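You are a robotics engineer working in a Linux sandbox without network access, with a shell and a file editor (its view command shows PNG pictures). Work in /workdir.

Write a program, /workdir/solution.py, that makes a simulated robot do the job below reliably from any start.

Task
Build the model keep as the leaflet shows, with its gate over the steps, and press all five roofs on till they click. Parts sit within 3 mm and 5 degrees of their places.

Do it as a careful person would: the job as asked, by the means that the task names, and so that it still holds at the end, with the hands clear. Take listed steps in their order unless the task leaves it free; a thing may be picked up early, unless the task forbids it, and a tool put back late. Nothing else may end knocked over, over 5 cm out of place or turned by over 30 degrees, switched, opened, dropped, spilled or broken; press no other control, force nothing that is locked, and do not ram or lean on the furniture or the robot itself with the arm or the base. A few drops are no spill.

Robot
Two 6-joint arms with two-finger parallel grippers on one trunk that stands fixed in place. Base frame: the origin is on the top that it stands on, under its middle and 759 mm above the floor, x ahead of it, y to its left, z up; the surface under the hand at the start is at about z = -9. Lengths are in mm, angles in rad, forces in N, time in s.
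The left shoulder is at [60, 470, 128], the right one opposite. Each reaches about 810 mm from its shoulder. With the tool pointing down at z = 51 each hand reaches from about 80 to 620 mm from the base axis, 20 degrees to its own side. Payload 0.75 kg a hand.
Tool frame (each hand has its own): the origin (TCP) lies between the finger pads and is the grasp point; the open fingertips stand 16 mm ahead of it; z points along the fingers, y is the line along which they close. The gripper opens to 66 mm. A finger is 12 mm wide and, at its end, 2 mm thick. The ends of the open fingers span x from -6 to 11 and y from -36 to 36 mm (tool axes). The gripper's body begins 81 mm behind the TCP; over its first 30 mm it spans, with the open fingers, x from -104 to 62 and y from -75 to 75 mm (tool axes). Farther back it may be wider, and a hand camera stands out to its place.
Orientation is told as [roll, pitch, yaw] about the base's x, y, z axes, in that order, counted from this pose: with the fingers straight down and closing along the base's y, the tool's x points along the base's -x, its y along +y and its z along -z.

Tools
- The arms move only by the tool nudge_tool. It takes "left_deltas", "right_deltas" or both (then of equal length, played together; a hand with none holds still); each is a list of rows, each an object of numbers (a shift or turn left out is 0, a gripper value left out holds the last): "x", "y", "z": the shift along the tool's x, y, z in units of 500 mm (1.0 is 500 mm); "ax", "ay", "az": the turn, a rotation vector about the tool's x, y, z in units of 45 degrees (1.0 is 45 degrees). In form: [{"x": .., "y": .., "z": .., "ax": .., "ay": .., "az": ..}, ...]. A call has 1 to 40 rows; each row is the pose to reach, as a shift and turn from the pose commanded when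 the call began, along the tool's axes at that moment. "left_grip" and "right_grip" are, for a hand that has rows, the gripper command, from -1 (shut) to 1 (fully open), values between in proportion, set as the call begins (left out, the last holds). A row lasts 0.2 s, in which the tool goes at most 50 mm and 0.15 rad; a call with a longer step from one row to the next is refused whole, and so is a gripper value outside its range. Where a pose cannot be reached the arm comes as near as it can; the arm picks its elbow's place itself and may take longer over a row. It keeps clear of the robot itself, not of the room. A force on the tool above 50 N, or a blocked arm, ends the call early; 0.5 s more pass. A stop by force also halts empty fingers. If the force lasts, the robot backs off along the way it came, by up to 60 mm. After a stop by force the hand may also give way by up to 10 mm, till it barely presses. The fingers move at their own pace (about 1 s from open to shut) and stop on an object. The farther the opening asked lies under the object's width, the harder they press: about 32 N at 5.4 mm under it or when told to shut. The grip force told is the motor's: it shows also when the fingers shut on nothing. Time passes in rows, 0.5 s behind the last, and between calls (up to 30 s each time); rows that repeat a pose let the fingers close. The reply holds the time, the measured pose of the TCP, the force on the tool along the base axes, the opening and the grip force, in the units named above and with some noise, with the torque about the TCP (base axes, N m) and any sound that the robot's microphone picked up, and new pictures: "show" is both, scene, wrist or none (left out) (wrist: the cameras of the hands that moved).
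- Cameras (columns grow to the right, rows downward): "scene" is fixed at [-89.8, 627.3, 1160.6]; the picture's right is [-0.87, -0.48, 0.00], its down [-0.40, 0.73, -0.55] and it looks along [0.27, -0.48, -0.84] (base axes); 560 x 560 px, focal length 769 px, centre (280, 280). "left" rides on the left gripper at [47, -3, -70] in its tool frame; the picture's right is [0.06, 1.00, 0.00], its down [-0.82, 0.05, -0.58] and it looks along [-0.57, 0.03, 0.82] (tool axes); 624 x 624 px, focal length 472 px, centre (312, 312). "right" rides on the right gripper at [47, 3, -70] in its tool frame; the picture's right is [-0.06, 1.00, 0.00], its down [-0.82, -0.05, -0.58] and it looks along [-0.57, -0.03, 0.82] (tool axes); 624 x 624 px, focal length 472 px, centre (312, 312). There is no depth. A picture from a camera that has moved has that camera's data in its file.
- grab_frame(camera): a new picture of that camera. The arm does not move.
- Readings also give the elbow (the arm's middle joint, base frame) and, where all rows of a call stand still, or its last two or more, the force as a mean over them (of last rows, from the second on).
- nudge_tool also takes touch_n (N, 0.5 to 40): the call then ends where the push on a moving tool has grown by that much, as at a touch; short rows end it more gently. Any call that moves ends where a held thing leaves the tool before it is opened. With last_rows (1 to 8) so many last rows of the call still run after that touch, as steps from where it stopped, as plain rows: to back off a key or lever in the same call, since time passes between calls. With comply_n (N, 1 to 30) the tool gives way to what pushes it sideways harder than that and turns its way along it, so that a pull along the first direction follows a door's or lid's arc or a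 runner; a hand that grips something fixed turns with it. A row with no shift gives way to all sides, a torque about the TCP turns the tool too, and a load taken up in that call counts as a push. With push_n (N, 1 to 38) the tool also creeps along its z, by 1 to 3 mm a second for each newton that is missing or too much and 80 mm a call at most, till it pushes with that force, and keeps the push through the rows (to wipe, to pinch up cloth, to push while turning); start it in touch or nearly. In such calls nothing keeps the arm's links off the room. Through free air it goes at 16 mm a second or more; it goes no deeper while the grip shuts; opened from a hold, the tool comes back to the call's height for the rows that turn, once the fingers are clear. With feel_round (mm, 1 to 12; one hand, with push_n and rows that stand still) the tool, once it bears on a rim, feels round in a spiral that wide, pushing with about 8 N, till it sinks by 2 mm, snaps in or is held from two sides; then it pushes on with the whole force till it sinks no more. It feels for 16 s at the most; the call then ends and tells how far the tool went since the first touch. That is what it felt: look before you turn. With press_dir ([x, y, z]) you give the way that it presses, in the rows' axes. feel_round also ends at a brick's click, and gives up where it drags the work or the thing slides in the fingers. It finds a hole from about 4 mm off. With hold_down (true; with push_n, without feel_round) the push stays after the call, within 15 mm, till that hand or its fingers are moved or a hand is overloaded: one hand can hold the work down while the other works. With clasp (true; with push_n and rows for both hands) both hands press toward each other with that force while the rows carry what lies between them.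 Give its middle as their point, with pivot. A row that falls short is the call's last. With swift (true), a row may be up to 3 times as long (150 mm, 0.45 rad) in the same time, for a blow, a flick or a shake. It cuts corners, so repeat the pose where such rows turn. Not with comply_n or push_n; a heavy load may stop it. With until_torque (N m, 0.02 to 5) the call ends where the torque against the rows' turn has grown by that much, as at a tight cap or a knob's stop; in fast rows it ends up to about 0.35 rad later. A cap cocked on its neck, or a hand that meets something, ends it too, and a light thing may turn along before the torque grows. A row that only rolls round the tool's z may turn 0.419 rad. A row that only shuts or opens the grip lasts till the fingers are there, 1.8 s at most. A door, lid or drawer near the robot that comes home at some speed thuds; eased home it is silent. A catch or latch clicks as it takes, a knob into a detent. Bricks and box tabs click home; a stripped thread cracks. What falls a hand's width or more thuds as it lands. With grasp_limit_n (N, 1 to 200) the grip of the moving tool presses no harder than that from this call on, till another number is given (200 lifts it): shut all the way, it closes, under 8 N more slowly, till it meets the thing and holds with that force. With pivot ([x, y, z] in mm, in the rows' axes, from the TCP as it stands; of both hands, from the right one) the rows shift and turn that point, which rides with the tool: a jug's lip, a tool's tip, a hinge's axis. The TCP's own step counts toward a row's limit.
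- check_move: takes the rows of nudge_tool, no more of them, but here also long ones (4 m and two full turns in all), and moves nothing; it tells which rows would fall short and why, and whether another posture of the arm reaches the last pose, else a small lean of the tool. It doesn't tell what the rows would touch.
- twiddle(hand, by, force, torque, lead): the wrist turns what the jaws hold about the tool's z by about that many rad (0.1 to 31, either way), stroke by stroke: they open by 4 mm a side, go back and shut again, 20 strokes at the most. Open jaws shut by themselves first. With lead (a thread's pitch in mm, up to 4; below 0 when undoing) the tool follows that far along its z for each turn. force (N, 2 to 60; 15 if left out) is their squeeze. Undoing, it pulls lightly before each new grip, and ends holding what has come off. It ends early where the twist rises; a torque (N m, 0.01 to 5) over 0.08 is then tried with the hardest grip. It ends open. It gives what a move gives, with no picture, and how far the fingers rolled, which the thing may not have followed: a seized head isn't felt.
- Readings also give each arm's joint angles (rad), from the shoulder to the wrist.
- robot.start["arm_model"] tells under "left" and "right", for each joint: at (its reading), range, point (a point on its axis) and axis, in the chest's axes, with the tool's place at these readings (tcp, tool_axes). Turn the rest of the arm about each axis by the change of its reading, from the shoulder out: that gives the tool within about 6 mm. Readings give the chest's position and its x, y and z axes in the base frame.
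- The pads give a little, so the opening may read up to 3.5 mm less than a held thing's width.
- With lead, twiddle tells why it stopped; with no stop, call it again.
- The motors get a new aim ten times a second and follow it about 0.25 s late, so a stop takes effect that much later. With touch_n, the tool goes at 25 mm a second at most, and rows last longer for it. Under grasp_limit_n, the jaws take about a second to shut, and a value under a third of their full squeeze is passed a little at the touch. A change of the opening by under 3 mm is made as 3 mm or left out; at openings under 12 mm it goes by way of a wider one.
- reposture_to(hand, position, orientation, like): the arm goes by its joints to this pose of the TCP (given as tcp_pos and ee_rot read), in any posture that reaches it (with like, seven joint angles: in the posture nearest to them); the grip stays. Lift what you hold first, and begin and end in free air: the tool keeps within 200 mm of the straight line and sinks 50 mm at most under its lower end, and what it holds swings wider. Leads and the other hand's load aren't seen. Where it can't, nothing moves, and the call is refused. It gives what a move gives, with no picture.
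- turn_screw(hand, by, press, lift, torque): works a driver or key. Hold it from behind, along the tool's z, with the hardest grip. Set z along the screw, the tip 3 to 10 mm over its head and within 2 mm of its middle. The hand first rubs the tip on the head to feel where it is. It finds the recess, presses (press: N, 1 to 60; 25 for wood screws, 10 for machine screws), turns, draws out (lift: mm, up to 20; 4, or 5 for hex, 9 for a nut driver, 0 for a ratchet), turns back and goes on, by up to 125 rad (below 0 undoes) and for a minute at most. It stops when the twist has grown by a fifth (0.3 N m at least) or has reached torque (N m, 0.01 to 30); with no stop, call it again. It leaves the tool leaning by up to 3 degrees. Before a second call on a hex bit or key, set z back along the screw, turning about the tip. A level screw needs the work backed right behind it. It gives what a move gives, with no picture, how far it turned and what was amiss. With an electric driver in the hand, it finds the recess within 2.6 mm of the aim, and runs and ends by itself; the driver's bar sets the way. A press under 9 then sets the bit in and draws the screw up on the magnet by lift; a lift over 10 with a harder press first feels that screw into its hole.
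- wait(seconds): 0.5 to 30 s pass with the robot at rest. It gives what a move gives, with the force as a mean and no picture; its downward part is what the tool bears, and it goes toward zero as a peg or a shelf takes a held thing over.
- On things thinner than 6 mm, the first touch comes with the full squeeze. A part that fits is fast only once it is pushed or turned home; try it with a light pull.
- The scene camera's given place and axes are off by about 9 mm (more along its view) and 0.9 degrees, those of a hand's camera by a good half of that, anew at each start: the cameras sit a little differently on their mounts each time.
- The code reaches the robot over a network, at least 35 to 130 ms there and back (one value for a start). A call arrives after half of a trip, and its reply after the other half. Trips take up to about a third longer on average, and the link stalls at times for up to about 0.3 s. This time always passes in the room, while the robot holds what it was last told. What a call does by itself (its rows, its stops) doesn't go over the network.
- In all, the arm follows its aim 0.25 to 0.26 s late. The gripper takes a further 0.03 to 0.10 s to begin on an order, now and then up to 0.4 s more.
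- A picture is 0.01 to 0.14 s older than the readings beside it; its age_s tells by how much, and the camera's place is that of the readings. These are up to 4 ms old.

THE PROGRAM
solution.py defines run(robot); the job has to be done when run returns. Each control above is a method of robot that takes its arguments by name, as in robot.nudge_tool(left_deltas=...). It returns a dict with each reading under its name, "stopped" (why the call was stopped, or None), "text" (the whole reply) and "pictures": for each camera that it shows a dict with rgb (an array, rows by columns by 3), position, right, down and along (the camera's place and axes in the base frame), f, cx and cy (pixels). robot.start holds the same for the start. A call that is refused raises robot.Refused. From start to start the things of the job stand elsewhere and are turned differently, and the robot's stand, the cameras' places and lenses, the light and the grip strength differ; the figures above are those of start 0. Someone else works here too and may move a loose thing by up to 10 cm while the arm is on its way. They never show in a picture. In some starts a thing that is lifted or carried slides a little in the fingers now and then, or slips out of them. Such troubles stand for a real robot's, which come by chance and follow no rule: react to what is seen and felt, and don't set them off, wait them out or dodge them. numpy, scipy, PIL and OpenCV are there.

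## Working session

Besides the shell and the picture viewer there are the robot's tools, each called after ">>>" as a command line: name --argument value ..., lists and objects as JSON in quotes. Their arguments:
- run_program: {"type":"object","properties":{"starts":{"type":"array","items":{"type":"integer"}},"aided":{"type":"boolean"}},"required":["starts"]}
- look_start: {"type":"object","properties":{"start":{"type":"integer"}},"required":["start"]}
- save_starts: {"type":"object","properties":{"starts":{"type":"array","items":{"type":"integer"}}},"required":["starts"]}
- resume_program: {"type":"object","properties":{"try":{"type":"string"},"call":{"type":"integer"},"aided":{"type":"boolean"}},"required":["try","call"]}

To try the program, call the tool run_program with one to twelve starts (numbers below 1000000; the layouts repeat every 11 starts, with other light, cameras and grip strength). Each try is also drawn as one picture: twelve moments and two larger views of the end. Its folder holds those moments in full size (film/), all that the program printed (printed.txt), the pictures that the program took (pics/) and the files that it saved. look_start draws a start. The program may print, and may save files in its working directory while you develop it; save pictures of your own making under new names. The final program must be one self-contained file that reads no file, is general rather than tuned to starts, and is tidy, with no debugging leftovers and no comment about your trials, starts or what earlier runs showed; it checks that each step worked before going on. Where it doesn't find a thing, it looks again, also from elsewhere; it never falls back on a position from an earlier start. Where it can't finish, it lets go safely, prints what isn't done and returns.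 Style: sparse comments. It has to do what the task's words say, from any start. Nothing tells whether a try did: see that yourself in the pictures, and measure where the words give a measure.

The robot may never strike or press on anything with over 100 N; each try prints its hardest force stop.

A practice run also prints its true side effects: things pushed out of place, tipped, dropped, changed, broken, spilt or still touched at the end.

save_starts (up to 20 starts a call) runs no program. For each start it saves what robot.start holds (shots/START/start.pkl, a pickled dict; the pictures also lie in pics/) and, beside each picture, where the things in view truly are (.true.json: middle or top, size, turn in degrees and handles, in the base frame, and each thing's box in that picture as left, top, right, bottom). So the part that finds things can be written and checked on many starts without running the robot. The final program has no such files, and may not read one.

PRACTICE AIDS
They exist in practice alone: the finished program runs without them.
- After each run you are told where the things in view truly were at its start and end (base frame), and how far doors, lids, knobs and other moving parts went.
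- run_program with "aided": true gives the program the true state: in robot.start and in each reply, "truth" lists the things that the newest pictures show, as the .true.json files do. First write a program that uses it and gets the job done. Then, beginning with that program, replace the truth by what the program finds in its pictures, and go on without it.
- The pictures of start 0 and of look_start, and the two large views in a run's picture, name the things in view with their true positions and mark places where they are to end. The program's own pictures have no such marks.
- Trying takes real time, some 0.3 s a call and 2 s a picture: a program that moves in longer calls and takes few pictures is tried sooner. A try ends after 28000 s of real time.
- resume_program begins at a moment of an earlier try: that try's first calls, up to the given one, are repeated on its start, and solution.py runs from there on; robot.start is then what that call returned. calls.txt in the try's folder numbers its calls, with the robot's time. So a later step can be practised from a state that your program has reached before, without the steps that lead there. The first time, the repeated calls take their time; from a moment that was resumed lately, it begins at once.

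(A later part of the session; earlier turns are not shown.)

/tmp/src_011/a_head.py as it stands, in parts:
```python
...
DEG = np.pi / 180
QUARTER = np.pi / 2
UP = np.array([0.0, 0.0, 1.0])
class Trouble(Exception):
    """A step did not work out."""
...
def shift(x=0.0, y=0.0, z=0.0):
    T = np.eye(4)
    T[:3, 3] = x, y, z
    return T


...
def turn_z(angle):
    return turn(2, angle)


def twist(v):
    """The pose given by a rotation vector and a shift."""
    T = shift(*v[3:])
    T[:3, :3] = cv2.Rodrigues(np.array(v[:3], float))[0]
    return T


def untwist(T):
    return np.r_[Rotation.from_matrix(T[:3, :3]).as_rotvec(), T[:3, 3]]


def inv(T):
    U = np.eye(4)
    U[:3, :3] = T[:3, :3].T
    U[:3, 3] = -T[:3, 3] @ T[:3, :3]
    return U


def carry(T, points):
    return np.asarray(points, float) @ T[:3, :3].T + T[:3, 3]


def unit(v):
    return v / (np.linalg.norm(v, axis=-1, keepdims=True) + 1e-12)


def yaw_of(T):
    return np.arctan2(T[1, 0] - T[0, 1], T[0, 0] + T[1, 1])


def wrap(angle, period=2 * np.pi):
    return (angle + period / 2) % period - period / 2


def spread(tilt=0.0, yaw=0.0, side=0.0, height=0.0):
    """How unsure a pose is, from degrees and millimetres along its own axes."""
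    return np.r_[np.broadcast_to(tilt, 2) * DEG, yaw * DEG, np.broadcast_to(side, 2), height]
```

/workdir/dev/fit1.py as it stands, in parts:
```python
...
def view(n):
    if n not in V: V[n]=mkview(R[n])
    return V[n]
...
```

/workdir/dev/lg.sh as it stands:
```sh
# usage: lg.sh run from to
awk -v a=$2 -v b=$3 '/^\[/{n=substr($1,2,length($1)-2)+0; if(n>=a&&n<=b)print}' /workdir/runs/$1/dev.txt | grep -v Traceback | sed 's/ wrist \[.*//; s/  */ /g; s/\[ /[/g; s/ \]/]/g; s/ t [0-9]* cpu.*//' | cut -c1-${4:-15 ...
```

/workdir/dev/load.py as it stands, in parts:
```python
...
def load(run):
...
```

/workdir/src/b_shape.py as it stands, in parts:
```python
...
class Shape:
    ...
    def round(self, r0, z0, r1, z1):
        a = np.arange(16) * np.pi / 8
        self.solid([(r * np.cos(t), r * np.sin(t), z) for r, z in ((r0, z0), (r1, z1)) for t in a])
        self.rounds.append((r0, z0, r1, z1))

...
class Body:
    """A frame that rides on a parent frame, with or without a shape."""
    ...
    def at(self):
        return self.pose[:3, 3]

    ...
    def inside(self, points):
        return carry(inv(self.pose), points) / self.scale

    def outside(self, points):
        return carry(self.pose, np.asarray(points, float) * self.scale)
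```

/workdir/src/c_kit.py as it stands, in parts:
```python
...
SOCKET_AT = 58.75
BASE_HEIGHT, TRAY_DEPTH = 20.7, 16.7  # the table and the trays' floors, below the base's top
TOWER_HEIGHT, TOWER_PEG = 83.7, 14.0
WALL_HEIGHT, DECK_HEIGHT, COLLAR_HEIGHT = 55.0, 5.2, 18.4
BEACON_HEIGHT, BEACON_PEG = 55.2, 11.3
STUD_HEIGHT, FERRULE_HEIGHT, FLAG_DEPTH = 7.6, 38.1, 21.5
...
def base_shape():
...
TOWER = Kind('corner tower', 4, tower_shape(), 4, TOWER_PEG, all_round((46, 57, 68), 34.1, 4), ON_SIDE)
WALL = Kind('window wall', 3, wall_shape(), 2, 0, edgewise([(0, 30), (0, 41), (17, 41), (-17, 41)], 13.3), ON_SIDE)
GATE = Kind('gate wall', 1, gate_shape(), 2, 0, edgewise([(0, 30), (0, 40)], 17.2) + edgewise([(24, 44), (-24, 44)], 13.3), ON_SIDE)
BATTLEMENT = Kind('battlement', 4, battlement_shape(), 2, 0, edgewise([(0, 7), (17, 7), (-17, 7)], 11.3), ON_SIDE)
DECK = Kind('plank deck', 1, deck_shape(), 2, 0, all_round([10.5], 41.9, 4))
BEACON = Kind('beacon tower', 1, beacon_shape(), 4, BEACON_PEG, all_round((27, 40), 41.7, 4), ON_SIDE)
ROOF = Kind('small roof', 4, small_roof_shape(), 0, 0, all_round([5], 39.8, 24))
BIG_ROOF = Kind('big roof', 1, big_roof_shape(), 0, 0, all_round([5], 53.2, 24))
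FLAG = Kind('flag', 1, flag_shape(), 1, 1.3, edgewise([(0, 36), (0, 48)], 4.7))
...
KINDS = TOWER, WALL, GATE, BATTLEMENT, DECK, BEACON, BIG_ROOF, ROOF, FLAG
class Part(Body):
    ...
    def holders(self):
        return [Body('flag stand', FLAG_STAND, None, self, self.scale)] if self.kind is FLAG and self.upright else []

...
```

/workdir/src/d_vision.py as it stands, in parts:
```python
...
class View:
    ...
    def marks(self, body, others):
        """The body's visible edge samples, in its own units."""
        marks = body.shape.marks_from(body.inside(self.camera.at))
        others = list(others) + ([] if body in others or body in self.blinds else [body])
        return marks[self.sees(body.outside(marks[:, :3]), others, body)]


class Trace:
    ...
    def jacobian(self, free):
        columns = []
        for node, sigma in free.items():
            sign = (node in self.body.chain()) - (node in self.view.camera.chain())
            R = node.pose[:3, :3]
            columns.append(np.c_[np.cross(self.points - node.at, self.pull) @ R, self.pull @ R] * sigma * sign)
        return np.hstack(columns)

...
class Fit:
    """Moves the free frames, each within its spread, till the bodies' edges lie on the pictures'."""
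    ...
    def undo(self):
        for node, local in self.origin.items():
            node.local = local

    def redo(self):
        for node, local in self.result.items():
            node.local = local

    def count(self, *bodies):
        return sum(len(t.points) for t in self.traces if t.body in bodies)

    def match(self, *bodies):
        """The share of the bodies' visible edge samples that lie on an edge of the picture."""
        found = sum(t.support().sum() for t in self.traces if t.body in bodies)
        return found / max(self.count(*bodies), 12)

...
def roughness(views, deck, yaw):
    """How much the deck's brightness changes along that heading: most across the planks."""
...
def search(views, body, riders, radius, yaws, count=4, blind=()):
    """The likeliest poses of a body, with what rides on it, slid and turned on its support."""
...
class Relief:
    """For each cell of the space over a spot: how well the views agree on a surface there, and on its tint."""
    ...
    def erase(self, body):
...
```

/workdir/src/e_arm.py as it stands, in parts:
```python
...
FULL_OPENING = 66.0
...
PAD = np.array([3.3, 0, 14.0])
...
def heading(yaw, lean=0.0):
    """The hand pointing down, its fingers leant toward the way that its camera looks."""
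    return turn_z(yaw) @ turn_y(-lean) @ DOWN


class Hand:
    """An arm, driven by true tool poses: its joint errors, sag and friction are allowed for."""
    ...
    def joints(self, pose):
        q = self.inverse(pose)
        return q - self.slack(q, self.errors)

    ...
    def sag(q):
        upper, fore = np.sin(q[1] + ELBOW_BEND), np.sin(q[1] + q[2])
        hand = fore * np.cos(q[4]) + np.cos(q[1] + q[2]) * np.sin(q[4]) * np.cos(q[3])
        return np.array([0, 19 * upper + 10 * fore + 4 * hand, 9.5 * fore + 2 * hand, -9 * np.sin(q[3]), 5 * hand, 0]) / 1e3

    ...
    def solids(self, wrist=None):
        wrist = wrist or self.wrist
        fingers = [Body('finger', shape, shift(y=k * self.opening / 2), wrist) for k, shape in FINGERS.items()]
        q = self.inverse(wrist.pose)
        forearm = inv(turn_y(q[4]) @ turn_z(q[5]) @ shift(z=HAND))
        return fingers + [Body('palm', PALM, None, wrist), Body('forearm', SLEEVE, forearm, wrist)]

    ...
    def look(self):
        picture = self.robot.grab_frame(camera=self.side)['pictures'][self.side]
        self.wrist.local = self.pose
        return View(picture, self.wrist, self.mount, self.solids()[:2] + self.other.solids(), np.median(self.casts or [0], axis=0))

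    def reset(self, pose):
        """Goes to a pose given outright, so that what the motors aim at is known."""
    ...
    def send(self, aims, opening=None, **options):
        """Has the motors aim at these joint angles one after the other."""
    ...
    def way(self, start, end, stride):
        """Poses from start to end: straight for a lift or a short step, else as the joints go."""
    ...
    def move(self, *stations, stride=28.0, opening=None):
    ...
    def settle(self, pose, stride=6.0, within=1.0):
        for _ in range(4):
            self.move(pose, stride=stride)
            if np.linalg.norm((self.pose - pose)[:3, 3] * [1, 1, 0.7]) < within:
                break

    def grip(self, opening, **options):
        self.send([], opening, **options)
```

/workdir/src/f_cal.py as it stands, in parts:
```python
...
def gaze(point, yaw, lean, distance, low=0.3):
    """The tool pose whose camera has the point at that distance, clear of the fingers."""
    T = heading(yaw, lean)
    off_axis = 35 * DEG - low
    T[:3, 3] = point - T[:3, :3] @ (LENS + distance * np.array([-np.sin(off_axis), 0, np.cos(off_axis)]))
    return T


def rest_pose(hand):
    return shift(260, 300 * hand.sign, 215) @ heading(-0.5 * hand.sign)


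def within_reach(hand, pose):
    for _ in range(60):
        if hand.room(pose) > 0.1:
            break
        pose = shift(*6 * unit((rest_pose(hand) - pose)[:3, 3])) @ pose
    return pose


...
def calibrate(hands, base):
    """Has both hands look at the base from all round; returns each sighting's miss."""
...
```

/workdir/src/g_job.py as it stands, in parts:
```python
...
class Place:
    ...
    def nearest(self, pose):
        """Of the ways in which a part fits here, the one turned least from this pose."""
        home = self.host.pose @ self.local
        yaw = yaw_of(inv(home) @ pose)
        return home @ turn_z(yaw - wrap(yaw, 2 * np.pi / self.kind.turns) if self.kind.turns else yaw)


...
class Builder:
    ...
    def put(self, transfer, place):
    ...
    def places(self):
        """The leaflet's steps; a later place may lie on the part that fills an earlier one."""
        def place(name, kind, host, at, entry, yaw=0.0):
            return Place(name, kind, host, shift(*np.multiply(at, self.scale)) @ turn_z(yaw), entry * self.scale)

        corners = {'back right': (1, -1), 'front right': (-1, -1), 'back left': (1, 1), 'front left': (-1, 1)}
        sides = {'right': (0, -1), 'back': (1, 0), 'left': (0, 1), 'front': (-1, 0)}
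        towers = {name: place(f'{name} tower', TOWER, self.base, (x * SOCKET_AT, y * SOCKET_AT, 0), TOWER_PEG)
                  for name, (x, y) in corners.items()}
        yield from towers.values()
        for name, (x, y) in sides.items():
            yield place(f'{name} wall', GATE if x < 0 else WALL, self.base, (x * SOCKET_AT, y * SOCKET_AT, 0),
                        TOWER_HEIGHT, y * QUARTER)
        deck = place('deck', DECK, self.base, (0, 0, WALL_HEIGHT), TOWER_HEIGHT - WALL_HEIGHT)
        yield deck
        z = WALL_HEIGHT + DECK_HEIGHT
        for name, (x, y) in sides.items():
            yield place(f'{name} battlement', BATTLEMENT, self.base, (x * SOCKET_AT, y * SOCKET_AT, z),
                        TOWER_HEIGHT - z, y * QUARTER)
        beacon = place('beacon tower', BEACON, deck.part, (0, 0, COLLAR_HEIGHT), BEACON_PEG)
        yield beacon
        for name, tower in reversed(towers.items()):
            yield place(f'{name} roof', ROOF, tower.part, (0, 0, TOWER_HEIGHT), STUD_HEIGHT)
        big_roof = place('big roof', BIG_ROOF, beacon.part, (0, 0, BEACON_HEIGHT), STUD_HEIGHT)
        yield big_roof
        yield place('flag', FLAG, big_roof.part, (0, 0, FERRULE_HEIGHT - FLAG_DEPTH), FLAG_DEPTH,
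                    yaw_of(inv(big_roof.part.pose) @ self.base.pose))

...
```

View /workdir/pics/a.png

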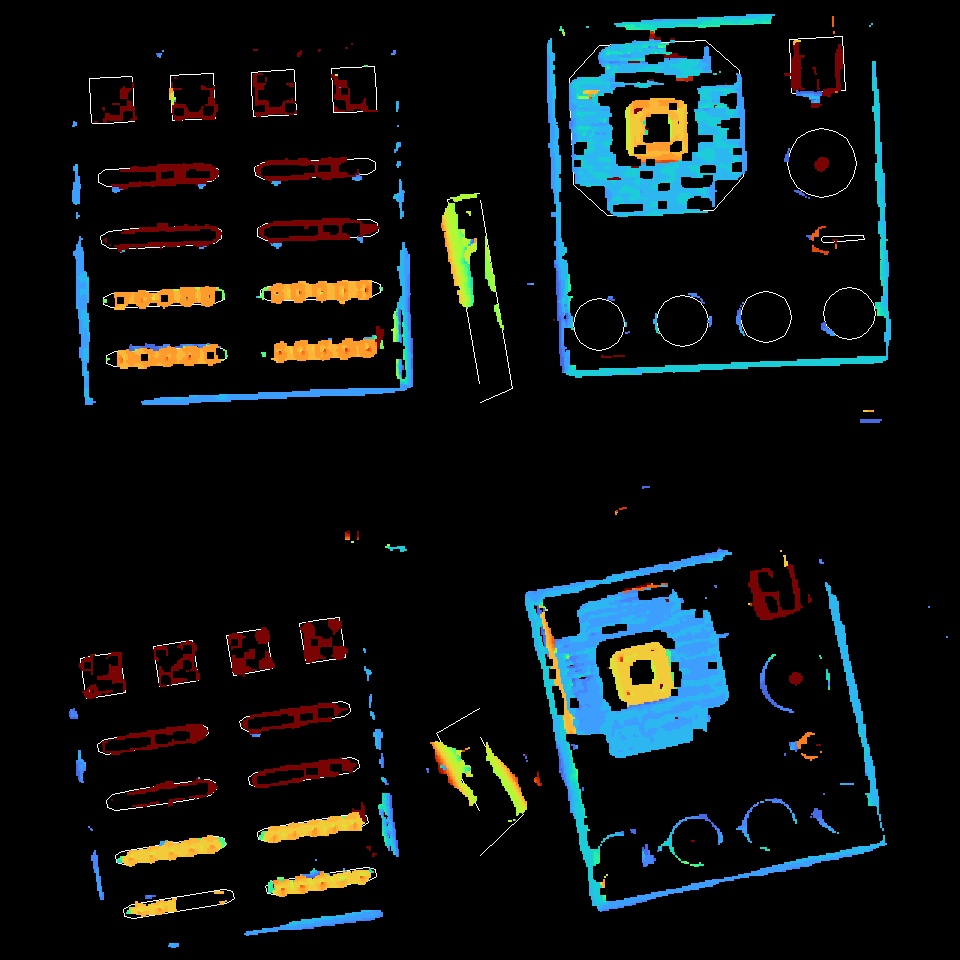

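```bash
cd /workdir && n=$(grep "press -> False" runs/011_start15/dev.txt | sed 's/^\[\([0-9]*\).*/\1/'); sh dev/lg.sh 011_start15 $((n-13)) $((n+4)) 130 | cut -c1-130; echo; sh dev/lg.sh 011_start12 293 293; sh dev/lg.sh 011_start12 444 444; python3 - <<'E'
import re,glob,numpy as np
np.set_printoptions(suppress=True,precision=2,linewidth=200)
for who in ('put','take','measure_held'):
  W={}
  for f in glob.glob('/workdir/runs/011_*/dev.txt'):
    for l in open(f):
        m=re.search(r'fit '+who+r' ([a-z ]+) (\d+) match ([\d.]+) like ([\d.]+) [a-z ]+\[([^]]*)\]',l)
        if m: W.setdefault(m.group(1),[]).append([float(m.group(4))]+[abs(float(x)) for x in m.group(5).split()])
  print(who)
  for k,v in W.items(): v=np.array(v); print('  ',k,np.sort(v[:,0])[:3],np.median(v[:,0]),v[:,1:].max(0) if who=='put' else '')
E
```

```text
[471] took w 41.6 of 42.9 [0. -0.1 0. -0.6 0. -0.2] 20.8
[474] fit look_at_keep base 2904 match 0.84 like 0.83 base [0. 0. -0. 0. 0.1 0.]
[474] fit measure_held small roof 223 match 0.86 like 0.86 pinch [0.1 -0.2 -0. -0.2 -0. -0.9]
[474] fit aim_at small roof 3126 match 0.84 like 0.86 pinch [-0. -0.1 0. 0. -0. -0.]
[475] settle aim [-1.2 -1. 5.1] at [-0. -0.6 11.4] F [0.1 -0.4 1.6] w 41.6
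[476] lower aim [-0.8 -1.3 -4.1] at [0. 0. 2.7] F [0. 0.9 1.] w 41.6
[477] lower aim [-0.8 -1.5 -8.9] at [0. 0.4 0.9] F [0.8 0.2 8.2] w 41.6
[477] lower -> 0.9239069891671079
[478] press aim [-1.2 -1.8 -6.4] at [0. 0.4 0.9] F [0.6 1. 7.] w 41.6
[479] press aim [-2.4 -3.7 -12.7] at [-0.1 0.2 0.8] F [0.6 1.1 8.5] w 41.6
[480] press aim [-3.6 -5.7 -18.9] at [-0.1 0.1 0.7] F [0.2 -0.6 15.9] w 41.6
[481] press aim [-4.9 -7.7 -25.1] at [-0.3 -0.2 0.6] F [0.6 2.3 22.2] w 41.6
[482] press aim [-6.3 -9.8 -31.3] at [-0.3 -0.6 -1.7] F [1.1 2.8 23.9] w 41.6
[483] press aim [-7.7 -12. -37.3] at [0.2 -0.7 -3.2] F [2. 3.9 31.6] w 41.4
[484] press aim [-0.5 -1.8 -7.6] at [-0.3 -0.6 -2.7] F [1.8 2.4 4.7] w 41.4
[484] press -> False
[488] fit look_at_keep base 3065 match 0.81 like 0.63 base [0. 0. 0.1 0.3 0.2 -0.]
[488] fit put small roof 236 match 0.92 like 0.92 small roof [0.2 -0.4 -0. -0.2 -0.1 0.9]
[488] == back right roof right small roof [249.8 -350.3 3.1] cost 0.36 lean -0 pinch [0. 0. 5.4] q [0.9 0.5 1.2 0. 1.4 -0.5] room 

[293] fit look_at_keep base 317 match 0.84 like 0.86 base [0. 0. -1. 0.8 0.1 -0.]
[293] fit look_at_keep base 317 match 0.83 like 0.81 base [0. 0. -1. 1. 0.1 -0.]
[293] fit look_at_keep base 317 match 0.84 like 0.86 base [0. 0. -1. 2.1 1.2 -0.]
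[293] fit look_at_keep base 395 match 0.29 like 0.05 base [0. 0. -0.4 1. -1.4 0.]
[293] fit look_at_keep base 274 match 0.45 like 0.73 base [0. 0. 1. -0.8 -0.1 -0.]
[293] fit put battlement 98 match 0.98 like 0.98 battlement [-0.4 0.8 0.8 0.6 -1.1 1.8]
[293] TROUBLE put the battlement does not sit right
[293] == right battlement right battlement [271.6 -118.8 78.4] cost 0.93 lean -0 pinch [0. 0. 7.6] q [1. 0.2 1.7 0. 1.2 1.] room 0.90
[444] fit look_at_keep base 1663 match 0.81 like 0.85 base [0. 0. -0.1 -0.6 0.2 0.]
[444] fit put small roof 239 match 0.67 like 0.67 small roof [-0.3 -0.8 0. -0.2 1.8 1.2]
[444] TROUBLE put the small roof does not sit right
[444] == back left roof left small roof [330.1 10.5 103.3] cost 0.83 lean 5 pinch [0. 0. 5.4] q [-1. 0.6 1. 0. 1.4 0.3] room 0.56
put
   corner tower [0.61 0.75 0.77] 0.85 [0.5 0.7 0.6 0.8 0.9 0.5]
   window wall [0.81 0.83 0.84] 0.89 [0.9 0.9 0.6 1.5 1.2 0.6]
   gate wall [0.77 0.78 0.8 ] 0.83 [1.1 0.9 0.7 1.4 1.1 0.6]
   plank deck [0.84 0.86 0.88] 0.9 [0.3 0.4 0.3 0.9 1.2 0.7]
   battlement [0.78 0.8  0.8 ] 0.9 [0.6 1.5 1.  1.5 1.8 1.8]
   beacon tower [0.78 0.78 0.81] 0.83 [0.5 0.6 0.2 1.5 0.6 0.6]
   small roof [0.67 0.81 0.82] 0.89 [0.6 0.8 0.  1.  1.8 1.2]
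   big roof [0.89 0.91 0.91] 0.92 [0.2 0.3 0.  0.6 0.4 0.4]
   flag [0.73 0.74 0.83] 0.855 [2.8 0.6 1.1 0.5 0.8 0.5]
take
   corner tower [0.85 0.86 0.86] 0.92 
   window wall [0.8  0.8  0.84] 0.93 
   gate wall [0.85 0.87 0.87] 0.88 
   plank deck [0.96 0.96 0.97] 0.98 
   battlement [0.   0.01 0.01] 0.96 
   beacon tower [0.85 0.87 0.89] 0.89 
   small roof [0.86 0.95 0.95] 0.97 
   big roof [0.97 0.98 0.98] 0.98 
   flag [0.73 0.8  0.81] 0.835 
measure_held
   corner tower [0.33 0.35 0.35] 0.7 
   window wall [0.79 0.79 0.8 ] 0.85 
   gate wall [0.4  0.4  0.44] 0.57 
   plank deck [0.16 0.16 0.2 ] 0.68 
   battlement [0.08 0.08 0.08] 0.515 
   beacon tower [0.27 0.31 0.34] 0.46 
   small roof [0.03 0.04 0.04] 0.84 
   big roof [0.86 0.86 0.9 ] 0.92 
   flag [0.47 0.48 0.5 ] 0.82 
```

```bash
cd /workdir && cp src/g_job.py /tmp/g_job_old.py && rm src/g_job.py && cat > src/g_room.py <<'E'
# ---------------------------------------------------------------- the workplace

SLOP = spread(0.12, 0.1, 0.6, 0.6)  # of a calibrated hand's pose
LIFTS = (0, 20, 45, 75, 110, 150, 200)


def clearance(points, bodies, limit):
    gap = limit
    low, high = points.min(0) - limit, points.max(0) + limit
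    for body in bodies:
        corners = body.corners
        if (corners.max(0) > low).all() and (corners.min(0) < high).all():
            gap = body.distance(points, gap)
    return gap


def overlaps(part, others, depth=2.0):
    return clearance(part.outside(np.vstack([part.shape.cloud, part.shape.cores])), others, 0) < -depth


class Workplace:
    """Where things are, and how the hands get about among them."""

    def __init__(self, robot):
        self.left, self.right = self.hands = Hand(robot, 'left'), Hand(robot, 'right')
        self.left.other, self.right.other = self.right, self.left
        self.base = Body('base', base_shape(), shift(290, -30, 15), scale=1.04)
        self.loose, self.built, self.fixed = [], [], [Body('trunk', trunk_shape())]
        self.clutter = np.zeros((0, 3))  # points on rims, holders and whatever else is no part
        self.leads = []  # spots where something may have changed
        self.usual_match = 0.9

    @property
    def scale(self):
        return self.base.scale

    @property
    def floor(self):
        return self.base.at[2] - TRAY_DEPTH * self.scale

    @property
    def table(self):
        return self.base.at[2] - BASE_HEIGHT * self.scale

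    @property
    def things(self):
        return [self.base] + self.built + self.loose

    def obstacles(self, but=None):
        return [body for body in self.things + self.fixed if body is not but]

    def missing(self, kind):
        return kind.count - sum(part.kind is kind for part in self.loose + self.built)

    def is_clear(self, hand, pose, bodies, gap):
        points = carry(pose, hand.cloud(FULL_OPENING))
        return points[:, 2].min() > self.floor + gap and clearance(points, bodies, gap + 1) > gap

    def route(self, hand, goal, opening):
        """Stations by which the hand, with what it holds, gets to the goal over all that is in the way."""
        cloud = hand.cloud(max(hand.opening, opening or 0))
        if hand.held:
            cloud = np.vstack([cloud, hand.wrist.inside(hand.held.outside(hand.held.shape.cloud))])
        bodies, arm = self.obstacles(hand.held), hand.other.solids()
        berth = min(clearance(carry(pose, cloud), arm, 25) for pose in [hand.pose] + [goal] * bool(hand.other.held)) - 2
        ground = self.floor + max([12] + [np.ptp(kind.shape.corners[:, 2]) for kind in KINDS if self.missing(kind)])
        best = (4, None)
        for up, down in sorted(itertools.product(LIFTS, repeat=2), key=sum):
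            first, second = shift(z=up) @ hand.pose, shift(z=down) @ goal
            if min(hand.room(first), hand.room(second)) < min(0, hand.room(hand.pose)):
                continue
            across, gap = [first] + hand.way(first, second, 15), 18
            for pose in across[-1:] + across:
                points = carry(pose, cloud)
                gap = min(clearance(points, bodies, gap), points[:, 2].min() - ground)
                if gap <= best[0]:
                    break
            else:
                poses = hand.way(second, goal, 25) + across + hand.way(hand.pose, first, 25)
                if all(clearance(carry(pose, cloud), arm, 25) > berth for pose in poses):
                    best = gap, [first] * (up > 0) + [second] * (down > 0) + [goal]
            if best[0] > 17:
                break
        return best[1]

    def travel(self, hand, goal, opening=None, make_way=True):
        stations = self.route(hand, goal, opening)
        if not stations and make_way and not hand.other.held:
            self.withdraw(hand.other)
            stations = self.route(hand, goal, opening)
        if not stations:
            raise Trouble('there is no free way for the hand')
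        hand.move(*stations, opening=opening)

    def withdraw(self, hand):
        self.travel(hand, rest_pose(hand), make_way=False)

    def circle(self, centre, distance):
        """Views of a spot from all round."""
        hand, views = self.left if centre[1] > 0 else self.right, []
        outward = np.arctan2(*(centre - hand.shoulder)[1::-1])
        if np.linalg.norm((hand.other.wrist.at - centre)[:2]) < 300:
            self.withdraw(hand.other)
        for yaw in np.linspace(125, -125, 6) * DEG * hand.sign:
            for farther, lean in itertools.product((0, 40, 80, 120), (0, -12)):
                pose = within_reach(hand, gaze(centre, outward + yaw, lean * DEG, distance + farther, 0.22))
                if self.is_clear(hand, pose, self.obstacles() + hand.other.solids(), 28):
                    self.travel(hand, pose, FULL_OPENING)
                    views.append(hand.look())
                    break
        return views

    def locate(self, views, part):
        """Fits a part to the views; returns its likeness, or nan if too little of it is in sight."""
        fit = Fit(views, [part], {part: part.doubt()}, self.things + part.holders(), tries=8)
        likeness = fit.likeness(part) if fit.count(part) > 80 else np.nan
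        if not likeness > 0.45:
            fit.undo()
        return likeness - (0 if part.upright else 0.06)

    def resting(self, views, kind, centre, radius):
        """Guesses at parts of this kind that rest squarely on the level of the centre."""
        size = np.hypot(*carry(kind.rests[-1], kind.shape.corners)[:, :2].T).max()
        yaws = np.arange(-np.pi / kind.turns, np.pi / kind.turns, 3 / size) if kind.turns else [0]
        for rest in kind.rests:
            model = Part(kind, shift(*centre + rest[:3, 3] * (self.scale - 1)) @ rest, self.scale)
            guesses, sure = [], []
            for _, pose in search(views, model, model.holders(), radius, yaws, 60):
                part = Part(kind, pose, self.scale)
                if len(guesses) < self.missing(kind) + 6 and not overlaps(part, self.things + sure):
                    guesses.append(part)
                    sure += [part] * (self.locate(views, part) > 0.65)
            yield from guesses

    def fallen(self, views, kind, relief):
        """Guesses at parts of this kind that lie any way."""
        parts = (Part(kind, pose, self.scale) for pose in relief.guesses(kind.shape, self.scale))
        for part in itertools.islice((part for part in parts if not overlaps(part, self.things, 5)), 30):
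            Fit(views, [part], {part: spread(5, 5 if kind.turns else 0, 3, 3)}, self.things, tries=16)
            yield part

    def adopt(self, views, guesses, least):
        """Adds the right guesses to the loose parts, the clearest first, as they may hide the others."""
        parts = []
        for enough in np.linspace(0.8, least, 4):
            rated = [(self.locate(views, part), part) for part in guesses if self.missing(part.kind)]
            guesses = []
            for likeness, part in sorted((pair for pair in rated if pair[0] > 0.42), key=lambda pair: -pair[0]):
                if self.missing(part.kind) and not overlaps(part, self.things) and part.corners[:, 2].min() > self.table - 4:
                    (parts if likeness > enough else guesses).append(part)
                    self.loose += [part] * (part in parts)
            if parts:
                free = {**{part: part.doubt() / 3 for part in parts}, **{view.wrist: SLOP for view in views}}
                Fit(views, parts, free, self.things, tries=1)
        for part in parts:
            if part.kind is DECK and roughness(views, part, 0) < roughness(views, part, QUARTER):
                part.local = part.local @ turn_z(QUARTER)
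        return parts

    def scan(self, centre, radius, thorough):
        """Checks the loose parts round a spot, and seeks the missing ones there."""
        def near(points):
            return np.linalg.norm((points - centre)[..., :2], axis=-1) < radius

        def wanted():
            return [kind for kind in KINDS if self.missing(kind)]

        views = self.circle(np.r_[centre[:2], self.floor + 20], 130 + radius)
        if len(views) < 3:
            return
        guesses = [part for part in self.loose if near(part.at) and self.locate(views, part) < 0.58]
        self.loose = [part for part in self.loose if part not in guesses]
        self.leads += [part.at for part in guesses]
        for kind, level in itertools.product(wanted(), [self.floor] + [self.table, self.base.at[2]] * thorough):
            guesses += self.resting(views, kind, np.r_[centre[:2], level], radius)
        self.adopt(views, guesses, 0.72 if thorough else 0.62)
        relief = Relief(views, np.r_[centre[:2], self.table - 2], radius, 140)
        while thorough and wanted():
            relief.erase(self.things)
            fallen = [part for kind in wanted() for part in self.fallen(views, kind, relief)]
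            if not self.adopt(views, [part for part in guesses if part not in self.loose] + fallen, 0.62):
                break
        points = relief.tops[relief.tops[:, 2] > self.floor + 3]
        for body in self.things:
            points = points[body.shape.gaps(body.inside(points)) > 4]
        self.clutter = np.vstack([self.clutter[~near(self.clutter)], points])

    def survey(self):
        """Looks over the trays on both sides of the base, and keeps the hands off the leaflet behind them."""
        for hand in self.hands:
            self.scan(self.base.at + [45, 285 * hand.sign, 0], 200, thorough=False)
        frame = turn_z(np.median([wrap(yaw_of(body.pose), QUARTER) for body in self.things if body.shape.marks.size]))
        rear = max(carry(inv(frame), body.corners)[:, 0].max() for body in self.things)
        self.fixed.append(Body('leaflet', leaflet_shape(), frame @ shift(rear + 25, 0, self.table)))
        self.seek()

    def seek(self):
        """Looks where something has changed, and then farther and farther off till no part is missing."""
        start = self.leads[0] if self.leads else self.base.at + [50, 250, 0]
        spots = [self.base.at + [x, y, 0] for x in (-60, 110) for y in range(-340, 341, 170)]
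        spots.sort(key=lambda spot: np.linalg.norm(spot - start))
        seen = []
        while (self.leads and not seen) or (any(map(self.missing, KINDS)) and spots):
            spot = (self.leads or spots).pop(0)
            if all(np.linalg.norm((spot - other)[:2]) > 45 for other in seen):
                self.scan(spot, 125, thorough=True)
                seen.append(spot)
        self.leads = []

    def lose(self, part):
        self.leads.append(part.at)
        self.loose.remove(part)

    def look_at_keep(self):
        """Takes a picture with each hand, and brings the keep's and the hands' poses into line with them."""
        views = [hand.look() for hand in self.hands]
        keep, start = [self.base] + self.built, self.base.local
        held = [hand.held for hand in self.hands if hand.held]

        def guesses():
            yield start, spread(0, 0.7, 1.5, 0.1)
            yield start, spread(0, 2, 5, 0.1)
            for _, pose in search(views, self.base, self.built, 110, np.arange(-30, 31, 2) * DEG, 3, held):
                yield pose, spread(0, 1, 2, 0.1)

        best = None
        for self.base.local, doubt in guesses():
            fit = Fit(views, keep, {self.base: doubt, **{view.wrist: SLOP for view in views}}, self.things)
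            fit.undo()
            self.base.local = start
            if not best or fit.match(*keep) > best.match(*keep) + 0.01:
                best = fit
            if best.match(*keep) > self.usual_match - 0.04:
                break
        if best.match(*keep) < 0.65:
            raise Trouble('the keep is not to be seen')
        best.redo()
        self.usual_match = max(best.match(*keep), 0.8)
        return views


E
cat > src/h_plan.py <<'E'
# ---------------------------------------------------------------- planning

@dataclass(eq=False)
class Place:
    """Where a part belongs on the base or on another place's part; entry is how far above that it engages."""
    name: str
    kind: Kind
    on: object
    local: np.ndarray
    entry: float
    part: Part = None

    @property
    def host(self):
        return self.on.part if isinstance(self.on, Place) else self.on

    @property
    def pose(self):
        return self.host.pose @ self.local

    @property
    def headroom(self):
        return max(self.entry + 20, 50, 115 - self.local[2, 3] if self.name == 'bench' else 0)

    def poses(self):
        return [self.pose @ twin for twin in self.kind.twins]

    def nearest(self, pose):
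        """Of the ways in which a part fits here, the one turned least from this pose."""
        yaw = yaw_of(inv(self.pose) @ pose)
        return self.pose @ turn_z(yaw - wrap(yaw, 2 * np.pi / self.kind.turns) if self.kind.turns else yaw)


def leaflet_steps(base):
    def place(name, kind, on, at, entry, yaw=0.0):
        return Place(name, kind, on, shift(*np.multiply(at, base.scale)) @ turn_z(yaw), entry * base.scale)

    def panel(side, kind, z):
        x, y = sides[side]
        return place(f'{side} {kind.name}', kind, base, (x * SOCKET_AT, y * SOCKET_AT, z), TOWER_HEIGHT - z, y * QUARTER)

    corners = {'back right': (1, -1), 'front right': (-1, -1), 'back left': (1, 1), 'front left': (-1, 1)}
    sides = {'right': (0, -1), 'back': (1, 0), 'left': (0, 1), 'front': (-1, 0)}
    towers = {name: place(f'{name} tower', TOWER, base, (x * SOCKET_AT, y * SOCKET_AT, 0), TOWER_PEG)
              for name, (x, y) in corners.items()}
    walls = [panel(side, GATE if side == 'front' else WALL, 0) for side in sides]
    deck = place('deck', DECK, base, (0, 0, WALL_HEIGHT), TOWER_HEIGHT - WALL_HEIGHT)
    battlements = [panel(side, BATTLEMENT, WALL_HEIGHT + DECK_HEIGHT) for side in sides]
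    beacon = place('beacon tower', BEACON, deck, (0, 0, COLLAR_HEIGHT), BEACON_PEG)
    roofs = [place(f'{name} roof', ROOF, towers[name], (0, 0, TOWER_HEIGHT), STUD_HEIGHT) for name in reversed(towers)]
    big_roof = place('big roof', BIG_ROOF, beacon, (0, 0, BEACON_HEIGHT), STUD_HEIGHT)
    flag = place('flag', FLAG, big_roof, (0, 0, FERRULE_HEIGHT - FLAG_DEPTH), FLAG_DEPTH)
    return [*towers.values(), *walls, deck, *battlements, beacon, *roofs, big_roof, flag]


@dataclass(eq=False)
class Transfer:
    """One way to take a part at one pose and bring it to another; tool is the hand's pose in the part's frame."""
    cost: float
    hand: Hand
    part: Part
    tool: np.ndarray
    width: float
    start: np.ndarray
    end: np.ndarray
    in_air: bool = False

    @property
    def opening(self):
        return min(self.width + 13, FULL_OPENING)

    def stations(self):
        """The hand's poses to look at the part, just clear of it, and round it."""
        grasp = self.start @ self.tool
        x, y = grasp[:3, 0], grasp[:3, 1]
        up = self.start[:3, 2] if self.in_air else UP
        back = unit(up - (up @ y) * y)
        rise = ((carry(self.start, self.part.shape.corners * self.part.scale) - carry(grasp, PAD)) @ back).max() + 10
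        return shift(*25 * unit(x - (x @ back) * back) + (rise + 20) * back) @ grasp, shift(*rise * back) @ grasp, grasp


def strain(hand, pose, headroom):
    """How awkward the pose, and the way down to it, are for the arm."""
    room = min(hand.room(pose), hand.room(shift(z=headroom) @ pose))
    if room < 0.1:
        return np.inf
    lean = np.arccos(np.clip(-pose[2, 2], -1, 1)) * (1.5 if pose[2, 0] > 0 else 0.75)
    return 3 * max(0, 0.35 - room) + 0.15 * hand.joints(pose)[5] ** 2 + lean


class Planner(Workplace):
    """Chooses hands and grips."""

    def crowding(self, transfer, pose):
        """The cost of what is near the open hand round the part at this pose."""
        part, tool = Part(transfer.part.kind, pose, self.scale), pose @ transfer.tool
        points = carry(tool, transfer.hand.cloud(transfer.opening))
        if part.distance(points, 2) < 1 or points[:, 2].min() < part.corners[:, 2].min() - 0.5:
            return np.inf
        gap = clearance(points, self.obstacles(transfer.part), 10)
        clutter = self.clutter[np.linalg.norm(self.clutter - tool[:3, 3], axis=1) < 70]
        fingers = transfer.hand.solids(tool, transfer.opening)[:2]
        touching = sum((finger.shape.gaps(finger.inside(clutter)) < 2.5).sum() for finger in fingers)
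        return np.inf if gap < 1.5 else (10 - gap) / 12 + min(touching / 12, 1.5)

    def transfers(self, parts, ends, headroom, hands, step=5):
        """The ways to bring one of the parts to one of the poses from above, the easiest first."""
        known, heap = {}, []

        def once(function, key, *arguments):
            if key not in known:
                known[key] = function(*arguments)
            return known[key]

        def effort(hand, pose, height):
            steep = pose[2, 2] < -0.45 and pose[2, 0] < 0.7
            return once(strain, (hand, height, pose.round(2).tobytes()), hand, pose, height) if steep else np.inf

        for part in parts:
            kind = part.kind
            buried = overlaps(Part(kind, shift(z=8) @ part.pose, self.scale), [p for p in self.loose if p is not part])
            for (point, frame, width), lean in itertools.product(kind.pinches + kind.rescues * (not part.upright),
                                                                 np.arange(-180, 180, step) * DEG):
                tool = shift(*np.multiply(point, self.scale)) @ frame @ heading(0, lean) @ shift(*-PAD)
                for hand in hands:
                    cost = effort(hand, part.pose @ tool, 70)
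                    if cost < np.inf:
                        cost += 3 * buried + np.linalg.norm(np.subtract(point, kind.pinches[0][0])) / 40
                        for end in ends:
                            total = cost + effort(hand, end @ tool, headroom)
                            option = Transfer(total, hand, part, tool, width * self.scale, part.pose, end)
                            heapq.heappush(heap, (total, len(heap), False, option))
        while heap and heap[0][0] < np.inf:
            _, number, complete, option = heapq.heappop(heap)
            if complete:
                yield option
                continue
            for pose in (option.start, option.end):
                option.cost += once(self.crowding, (option.part, (pose @ option.tool).round(2).tobytes()), option, pose)
            heapq.heappush(heap, (option.cost, number, True, option))

    def meeting(self, first, second):
        """A pose in the air at which the part can pass from the first hand to the second, or None."""
        stations = replace(second, start=np.eye(4)).stations()
        giver = first.hand.solids(first.tool, first.opening)[:3]
        checks = [(stations[2], second.opening, 5), (stations[1], FULL_OPENING, 5), (stations[0], FULL_OPENING, 15),
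                  ((stations[1] + stations[2]) / 2, second.opening, 5)]
        if any(clearance(carry(pose, second.hand.cloud(opening)), giver, gap + 1) < gap for pose, opening, gap in checks):
            return None
        random = np.random.default_rng(0)
        down = unit(first.tool[:3, 2] + 1.3 * second.tool[:3, 2])
        level = twist(np.r_[unit(np.cross(UP, down)) * np.arccos(-down[2]), 0, 0, 0])
        holds = [(first.hand, first.tool), (second.hand, second.tool), (second.hand, stations[0]),
                 (first.hand, first.tool @ shift(z=-60))]
        poses = [shift(*self.base.at + random.uniform((-90, -240, 70), (60, 240, 300))) @ turn_z(random.uniform(0, 2 * np.pi))
                 @ twist(random.normal(size=6) * spread(12)) @ level for _ in range(800)]
        costs = np.array([pose[2, 3] / 80 + sum(strain(hand, pose @ tool, 30) for hand, tool in holds) for pose in poses])
        for pose in (poses[k] for k in np.argsort(costs) if costs[k] < np.inf):
            arms = [hand.solids(pose @ tool) for hand, tool in holds[:2]]
            if (all(self.is_clear(hand, pose @ tool, self.obstacles(first.part), 45) for hand, tool in holds)
                    and all(clearance(a[3].outside(a[3].shape.cloud), b, 31) > 30 for a, b in (arms, arms[::-1]))):
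                return pose
        return None

    def relay(self, parts, place):
        """Transfers by which one hand picks a part up and the other takes it over in the air, or None."""
        stand_in, pairs = Part(place.kind, place.pose, self.scale), []
        twins = place.kind.twins[::1 if place.kind.turns else 2]
        for hand in self.hands:
            seconds = list(itertools.islice(self.transfers([stand_in], [place.pose], place.headroom, [hand], 15), 30))
            for part in parts:
                firsts = itertools.islice(self.transfers([part], [part.pose], 70, [hand.other], 15), 50)
                pairs += itertools.product(firsts, seconds, twins)
        for first, second, twin in sorted(pairs, key=lambda pair: pair[0].cost + pair[1].cost):
            second = replace(second, part=first.part, tool=twin @ second.tool, end=second.end @ inv(twin), in_air=True)
            second.start = self.meeting(first, second)
            if second.start is not None:
                return [replace(first, end=second.start), second]
        return None

    def benches(self, kind):
        """Places in the middle of the keep where a part can stand till it is taken with a better grip."""
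        height = (WALL_HEIGHT + COLLAR_HEIGHT) * any(part.kind is DECK for part in self.built) + kind.rests[0][2, 3]
        for yaw in np.array([0, 90, 45, -45]) * DEG:
            bench = Place('bench', kind, self.base, shift(z=height * self.scale) @ turn_z(yaw), 0)
            if kind not in (BEACON, FLAG) and not overlaps(Part(kind, bench.pose, self.scale), self.built):
                yield bench

    def plan(self, place):
        """The transfers that next bring a part toward its place, and where they leave it."""
        def easiest(parts, goal):
            return next(self.transfers(parts, goal.poses(), goal.headroom, self.hands), None)

        parts = [part for part in self.loose if part.kind is place.kind]
        parts = [part for part in parts if np.abs(self.base.inside(part.corners)[:, :2]).max(1).min() < 85] or parts
        if not parts:
            raise Trouble(f'no {place.kind.name} is to be found')
        direct = easiest(parts, place)
        options = [(direct.cost, [direct], place)] if direct else []
        if not direct or direct.cost > 2:
            for bench in self.benches(place.kind):
                first = easiest(parts, bench)
                second = first and easiest([Part(place.kind, bench.pose, self.scale)], place)
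                options += [(first.cost + second.cost + 1, [first], bench)] if second else []
        if options:
            return min(options, key=lambda option: option[0])[1:]
        transfers = self.relay(parts, place)
        if not transfers:
            raise Trouble(f'no {place.kind.name} can be brought there')
        return transfers, place


E
cat > src/i_job.py <<'E'
# ---------------------------------------------------------------- building

STIFFNESS = np.array([150, 230, 230, 110, 110, 50]) * 1e3  # of the joints, N mm per rad


class Builder(Planner):
    """Handles the parts: one hand works while the other watches."""

    def __init__(self, robot):
        super().__init__(robot)
        self.places = leaflet_steps(self.base)
        self.vantages, self.unheard = [], []

    def watch(self, transfer, place):
        """Has the other hand look at the place, across the working hand's view and from a new spot."""
        hand, start, end = transfer.hand.other, transfer.start @ transfer.tool, transfer.end @ transfer.tool
        point = np.r_[(transfer.end[:2, 3] + self.base.at[:2]) / 2, transfer.end[2, 3] + place.entry + 15]
        poses = [transfer.hand.pose] if transfer.hand.held or self.vantages else [start, shift(z=70) @ start]
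        poses += [end, shift(z=place.entry + 45) @ end]
        bodies = self.obstacles() + [body for pose in poses for body in transfer.hand.solids(pose)]

        def cost(option):
            distance, yaw, lean = option
            along = np.cos(-hand.sign * yaw * DEG - np.arctan2(end[1, 0], end[0, 0])) ** 2
            used = sum(abs(yaw - other) < 25 for other in self.vantages)
            return distance / 100 + abs(yaw - 80) / 120 + abs(lean - 25) / 60 + 1.2 * along + 2 * used

        for distance, yaw, lean in sorted(itertools.product((235, 265, 300, 340), range(20, 126, 15), (25, 35, 15, 5)), key=cost):
            pose = gaze(point, -hand.sign * yaw * DEG, lean * DEG, distance, 0.1)
            if hand.room(pose) > 0.1 and self.is_clear(hand, pose, bodies, 35):
                self.vantages.append(yaw)
                return self.travel(hand, pose, FULL_OPENING)
        self.withdraw(hand)

    def measure_held(self, hand, views):
        part, start, best = hand.held, hand.pinch.pose, (0.55, None)
        yaw = 1 if part.kind.turns else 0.2
        for sunk in (None, 0, 8, 16, 24, 32, 40):
            hand.pinch.put(shift(z=-(sunk or 0)) @ start, hand.wrist)
            doubt = spread((1, 2.5), yaw, (1.5, 0.7), 1.5) if sunk is None else spread((2, 8), 2 * yaw, (4, 1), 4)
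            fit = Fit(views, [part], {hand.pinch: doubt}, self.things, 24 if sunk is None else 60)
            if fit.likeness(part) > best[0]:
                best = fit.likeness(part) + 0.02, fit
            if best[0] > 0.8:
                break
        hand.pinch.put(start, hand.wrist)
        if not best[1]:
            raise Trouble(f'the {part.name} is not to be seen in the hand')
        best[1].redo()

    def aim_at(self, hand, place):
        """The hand's pose at which what it holds would sit in the place."""
        views = self.look_at_keep()
        self.measure_held(hand, views)
        free = {hand.pinch: spread(0.7, 0.7, 0.7, 0.7), **{view.wrist: SLOP for view in views}}
        if place.host is not self.base:
            free[place.host] = spread(0.2, 0.5, 0.4, 0.2)
        Fit(views, [hand.held, self.base] + self.built, free, self.things, tries=2)
        return hand.as_read(place.nearest(hand.held.pose) @ inv(hand.held.pose) @ hand.wrist.pose)

    def find_again(self, transfer):
        """Brings the hand over the part and measures where it is now."""
        hand, part = transfer.hand, transfer.part
        for _ in range(3):
            transfer.start = part.pose
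            self.travel(hand, transfer.stations()[0], FULL_OPENING)
            views, free = [hand.look()], {part: part.doubt()}
            if transfer.in_air:
                views.append(hand.other.look())
                free = {hand.other.pinch: spread((2, 6), 2, 4, 4), hand.other.wrist: 3 * SLOP}
            if Fit(views, [part], free, self.things).likeness(part) < 0.6:
                if not transfer.in_air:
                    self.lose(part)
                    raise Trouble(f'the {part.name} is not where it was')
                self.measure_held(hand.other, views)
            elif np.linalg.norm(((part.pose - transfer.start) @ transfer.tool)[:3, 3]) < 5:
                break
        transfer.start = part.pose

    def take(self, transfer):
        hand, part, tool = transfer.hand, transfer.part, transfer.tool
        self.find_again(transfer)
        away, near, grasp = transfer.stations()
        hand.move(near, stride=12, opening=transfer.opening)
        hand.settle(grasp, within=1.2)
        miss = untwist(shift(*-PAD) @ inv(hand.pose) @ grasp @ shift(*PAD))
        if np.linalg.norm(miss[3:]) < 4:
            hand.grip(0)
        if not -4.5 < hand.opening - transfer.width < 2:
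            hand.grip(transfer.opening)
            hand.move(near, away, stride=10)
            if not transfer.in_air:
                self.lose(part)
            raise Trouble(f'the fingers missed the {part.name}')
        hand.pinch.local = shift(*PAD) @ twist(miss * [0, 1, 0, 1, 0, 1])  # the pads square and centre it
        hand.load, hand.snapped = transfer, False
        part.parent, part.local = hand.pinch, shift(*-PAD) @ inv(tool)
        if transfer.in_air:
            given, hand.other.load = hand.other.load, None
            transfer.source = given
            hand.other.grip(given.opening)
            hand.other.move(hand.other.pose @ shift(z=-58), stride=10)
        else:
            hand.move(shift(z=32) @ grasp, stride=6)

    def lower(self, hand, goal, entry):
        """Lets the held part down into its place; returns how far above it the part has come to rest."""
        hand.settle(shift(z=entry + 3) @ goal, within=0.8)
        height = entry + 3
        while height > -3:
            before = (hand.pose - goal)[2, 3]
            height = max(min(height, before) - (10 if before > entry - 10 else 16), -4)
            hand.move(shift(z=height) @ goal, stride=3 if before > entry - 10 else 5)
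            if (hand.pose - goal)[2, 3] > max(height + 4.5, 1.5):
                for wiggle in ((1.5, 0), (-1.5, 0), (0, 1.5), (0, -1.5)):
                    hand.move(shift(*self.base.pose[:2, :2] @ wiggle, height) @ goal)
                    if (hand.pose - goal)[2, 3] < max(height + 4, 1.5):
                        break
                else:
                    break
        return (hand.pose - goal)[2, 3]

    def seat(self, transfer, place):
        hand = transfer.hand
        self.travel(hand, shift(z=place.entry + 22) @ transfer.end @ transfer.tool)
        goal = self.aim_at(hand, place)
        if self.lower(hand, goal, place.entry) > (place.entry - 2 if place.clicks else 1.5):
            hand.move(shift(z=place.entry + 22) @ goal, stride=6)
            raise Trouble(f'the {transfer.part.name} does not go in')
        if place.clicks:
            self.press(hand, goal, 2)

    @staticmethod
    def press(hand, goal, give):
        """Pushes down harder and harder, till a click is heard or the hand has sunk by that much."""
        q = hand.joints(goal)
        for force in range(6, 61, 6):
            if hand.snapped or (goal - hand.pose)[2, 3] > give or hand.force[2] > 40:
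                break
            hand.send([q - hand.sag(q) - force * hand.jacobian(q)[5] / STIFFNESS] * 2)
        hand.move(shift(z=-1) @ hand.pose)

    def press_slopes(self, transfer):
        """Presses a roof home with the tips of the half open fingers, where they cannot slide past it."""
        hand, roof = transfer.hand, transfer.part
        goal = hand.as_read(shift(*roof.at - transfer.end[:3, 3] + UP * 18.5 * self.scale) @ transfer.end @ transfer.tool)
        hand.move(shift(z=20) @ goal, stride=8, opening=0.6 * transfer.width)
        hand.settle(shift(z=5) @ goal)
        hand.move(shift(z=-3) @ goal, stride=3)
        self.press(hand, shift(z=(hand.pose - goal)[2, 3]) @ goal, 7)
        hand.move(shift(z=35) @ goal, stride=8)

    def release(self, hand):
        transfer, part, hand.load = hand.load, hand.held, None
        part.put(part.pose)
        hand.grip(transfer.opening)
        hand.move(shift(z=part.corners[:, 2].max() - carry(hand.pose, PAD)[2] + 22) @ hand.pose, stride=10)

    def inspect(self, transfer, place):
        """Checks that the part that was let go sits in its place, and notes just how."""
        part = transfer.part
        for attempt in range(3):
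            if attempt:
                self.watch(transfer, place)
            part.put(place.pose, place.host)
            views = self.look_at_keep()
            fit = Fit(views, [part], {part: spread(1.5, 2 if part.kind.turns else 0, 1.2, 2)}, self.things)
            off = untwist(inv(place.pose) @ part.pose)
            seen = fit.likeness(part) > 0.58
            if seen and not place.entry:
                return
            if seen and np.linalg.norm(off[3:]) < 2.5 and np.linalg.norm(off[:3]) < 4 * DEG:
                return part.put(place.pose @ twist(off * [0, 0, 0.7, 0.5, 0.5, 0]), place.host)
            if place.clicks and transfer.hand.snapped:
                return part.put(place.pose, place.host)
        if not seen:
            self.lose(part)
        raise Trouble(f'the {part.name} does not sit right')

    def deliver(self, transfer, place):
        hand, part = transfer.hand, transfer.part
        for attempts_left in (3, 2, 1, 0):
            try:
                self.seat(transfer, place)
                break
            except Trouble:
                self.compose()
                if not (hand.held and attempts_left):
                    raise
                self.watch(transfer, place)
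        self.release(hand)
        self.inspect(transfer, place)
        if place.entry:
            self.loose.remove(part)
            self.built.append(part)
            place.part = part
        if place.clicks and not hand.snapped:
            self.unheard.append(place)
            for _ in range(3):
                self.press_slopes(transfer)
                if hand.snapped:
                    return self.unheard.remove(place)

    def carry_out(self, transfers, place):
        first, last = transfers[0], transfers[-1]
        self.vantages = []
        if last.in_air:
            self.withdraw(last.hand)
            self.take(first)
            self.travel(first.hand, first.end @ first.tool)
            self.take(last)
            self.withdraw(first.hand)
            self.travel(last.hand, shift(z=place.entry + 22) @ last.end @ last.tool)
            self.watch(last, place)
        else:
            self.watch(last, place)
            self.take(last)
        self.deliver(last, place)

    def compose(self):
        """Takes note of a part that has slipped out, and regains control of an arm that was stopped."""
        for hand in self.hands:
            if hand.held:
                hand.rest()
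            if hand.held and hand.opening < max(hand.load.width - 9, 1.2):
                self.lose(hand.held)
                self.leads.append(hand.load.start[:3, 3])
                hand.load = None
            if hand.astray:
                hand.move(within_reach(hand, shift(z=40) @ hand.pose), stride=10)
                hand.reset(hand.pose)

    def let_go(self):
        """Puts what the hands hold back where it was taken."""
        self.compose()
        for hand in self.hands:
            if hand.held:
                part, grasp = hand.held, hand.load.start @ inv(hand.held.pose) @ hand.wrist.pose
                self.travel(hand, shift(z=40) @ grasp)
                hand.settle(grasp, stride=4)
                self.release(hand)
                self.lose(part)

    def fill(self, place):
        """Tries till the place is filled; returns the last trouble if it cannot be."""
        trouble = None
        for _ in range(8):
            try:
                if trouble:
                    self.let_go()
                    self.seek()
                if not place.part:
                    self.carry_out(*self.plan(place))
                trouble = None
            except Trouble as caught:
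                trouble = caught
            if place.part and not trouble:
                return
        raise trouble or Trouble(f'the {place.name} cannot be fitted')

    def build(self):
        for hand in self.hands:
            hand.reset(rest_pose(hand))
        if not any(calibrate(self.hands, self.base) for _ in range(3)):
            raise Trouble('the base is not to be found')
        self.places = leaflet_steps(self.base)
        self.survey()
        for place in self.places:
            self.fill(place)

    def finish(self):
        self.let_go()
        for hand in self.hands:
            self.travel(hand, rest_pose(hand), FULL_OPENING)


def run(robot):
    builder = Builder(robot)
    for stage in (builder.build, builder.finish):
        try:
            stage()
        except Trouble as trouble:
            print(f'Stopped: {trouble}.')
    undone = [place.name for place in builder.places if not place.part]
    undone += [f'{place.name} (on, but no click was heard)' for place in builder.unheard]
    print('Not done: ' + ', '.join(undone) if undone else 'The keep is built.')
E
```

```text
(no output)
```

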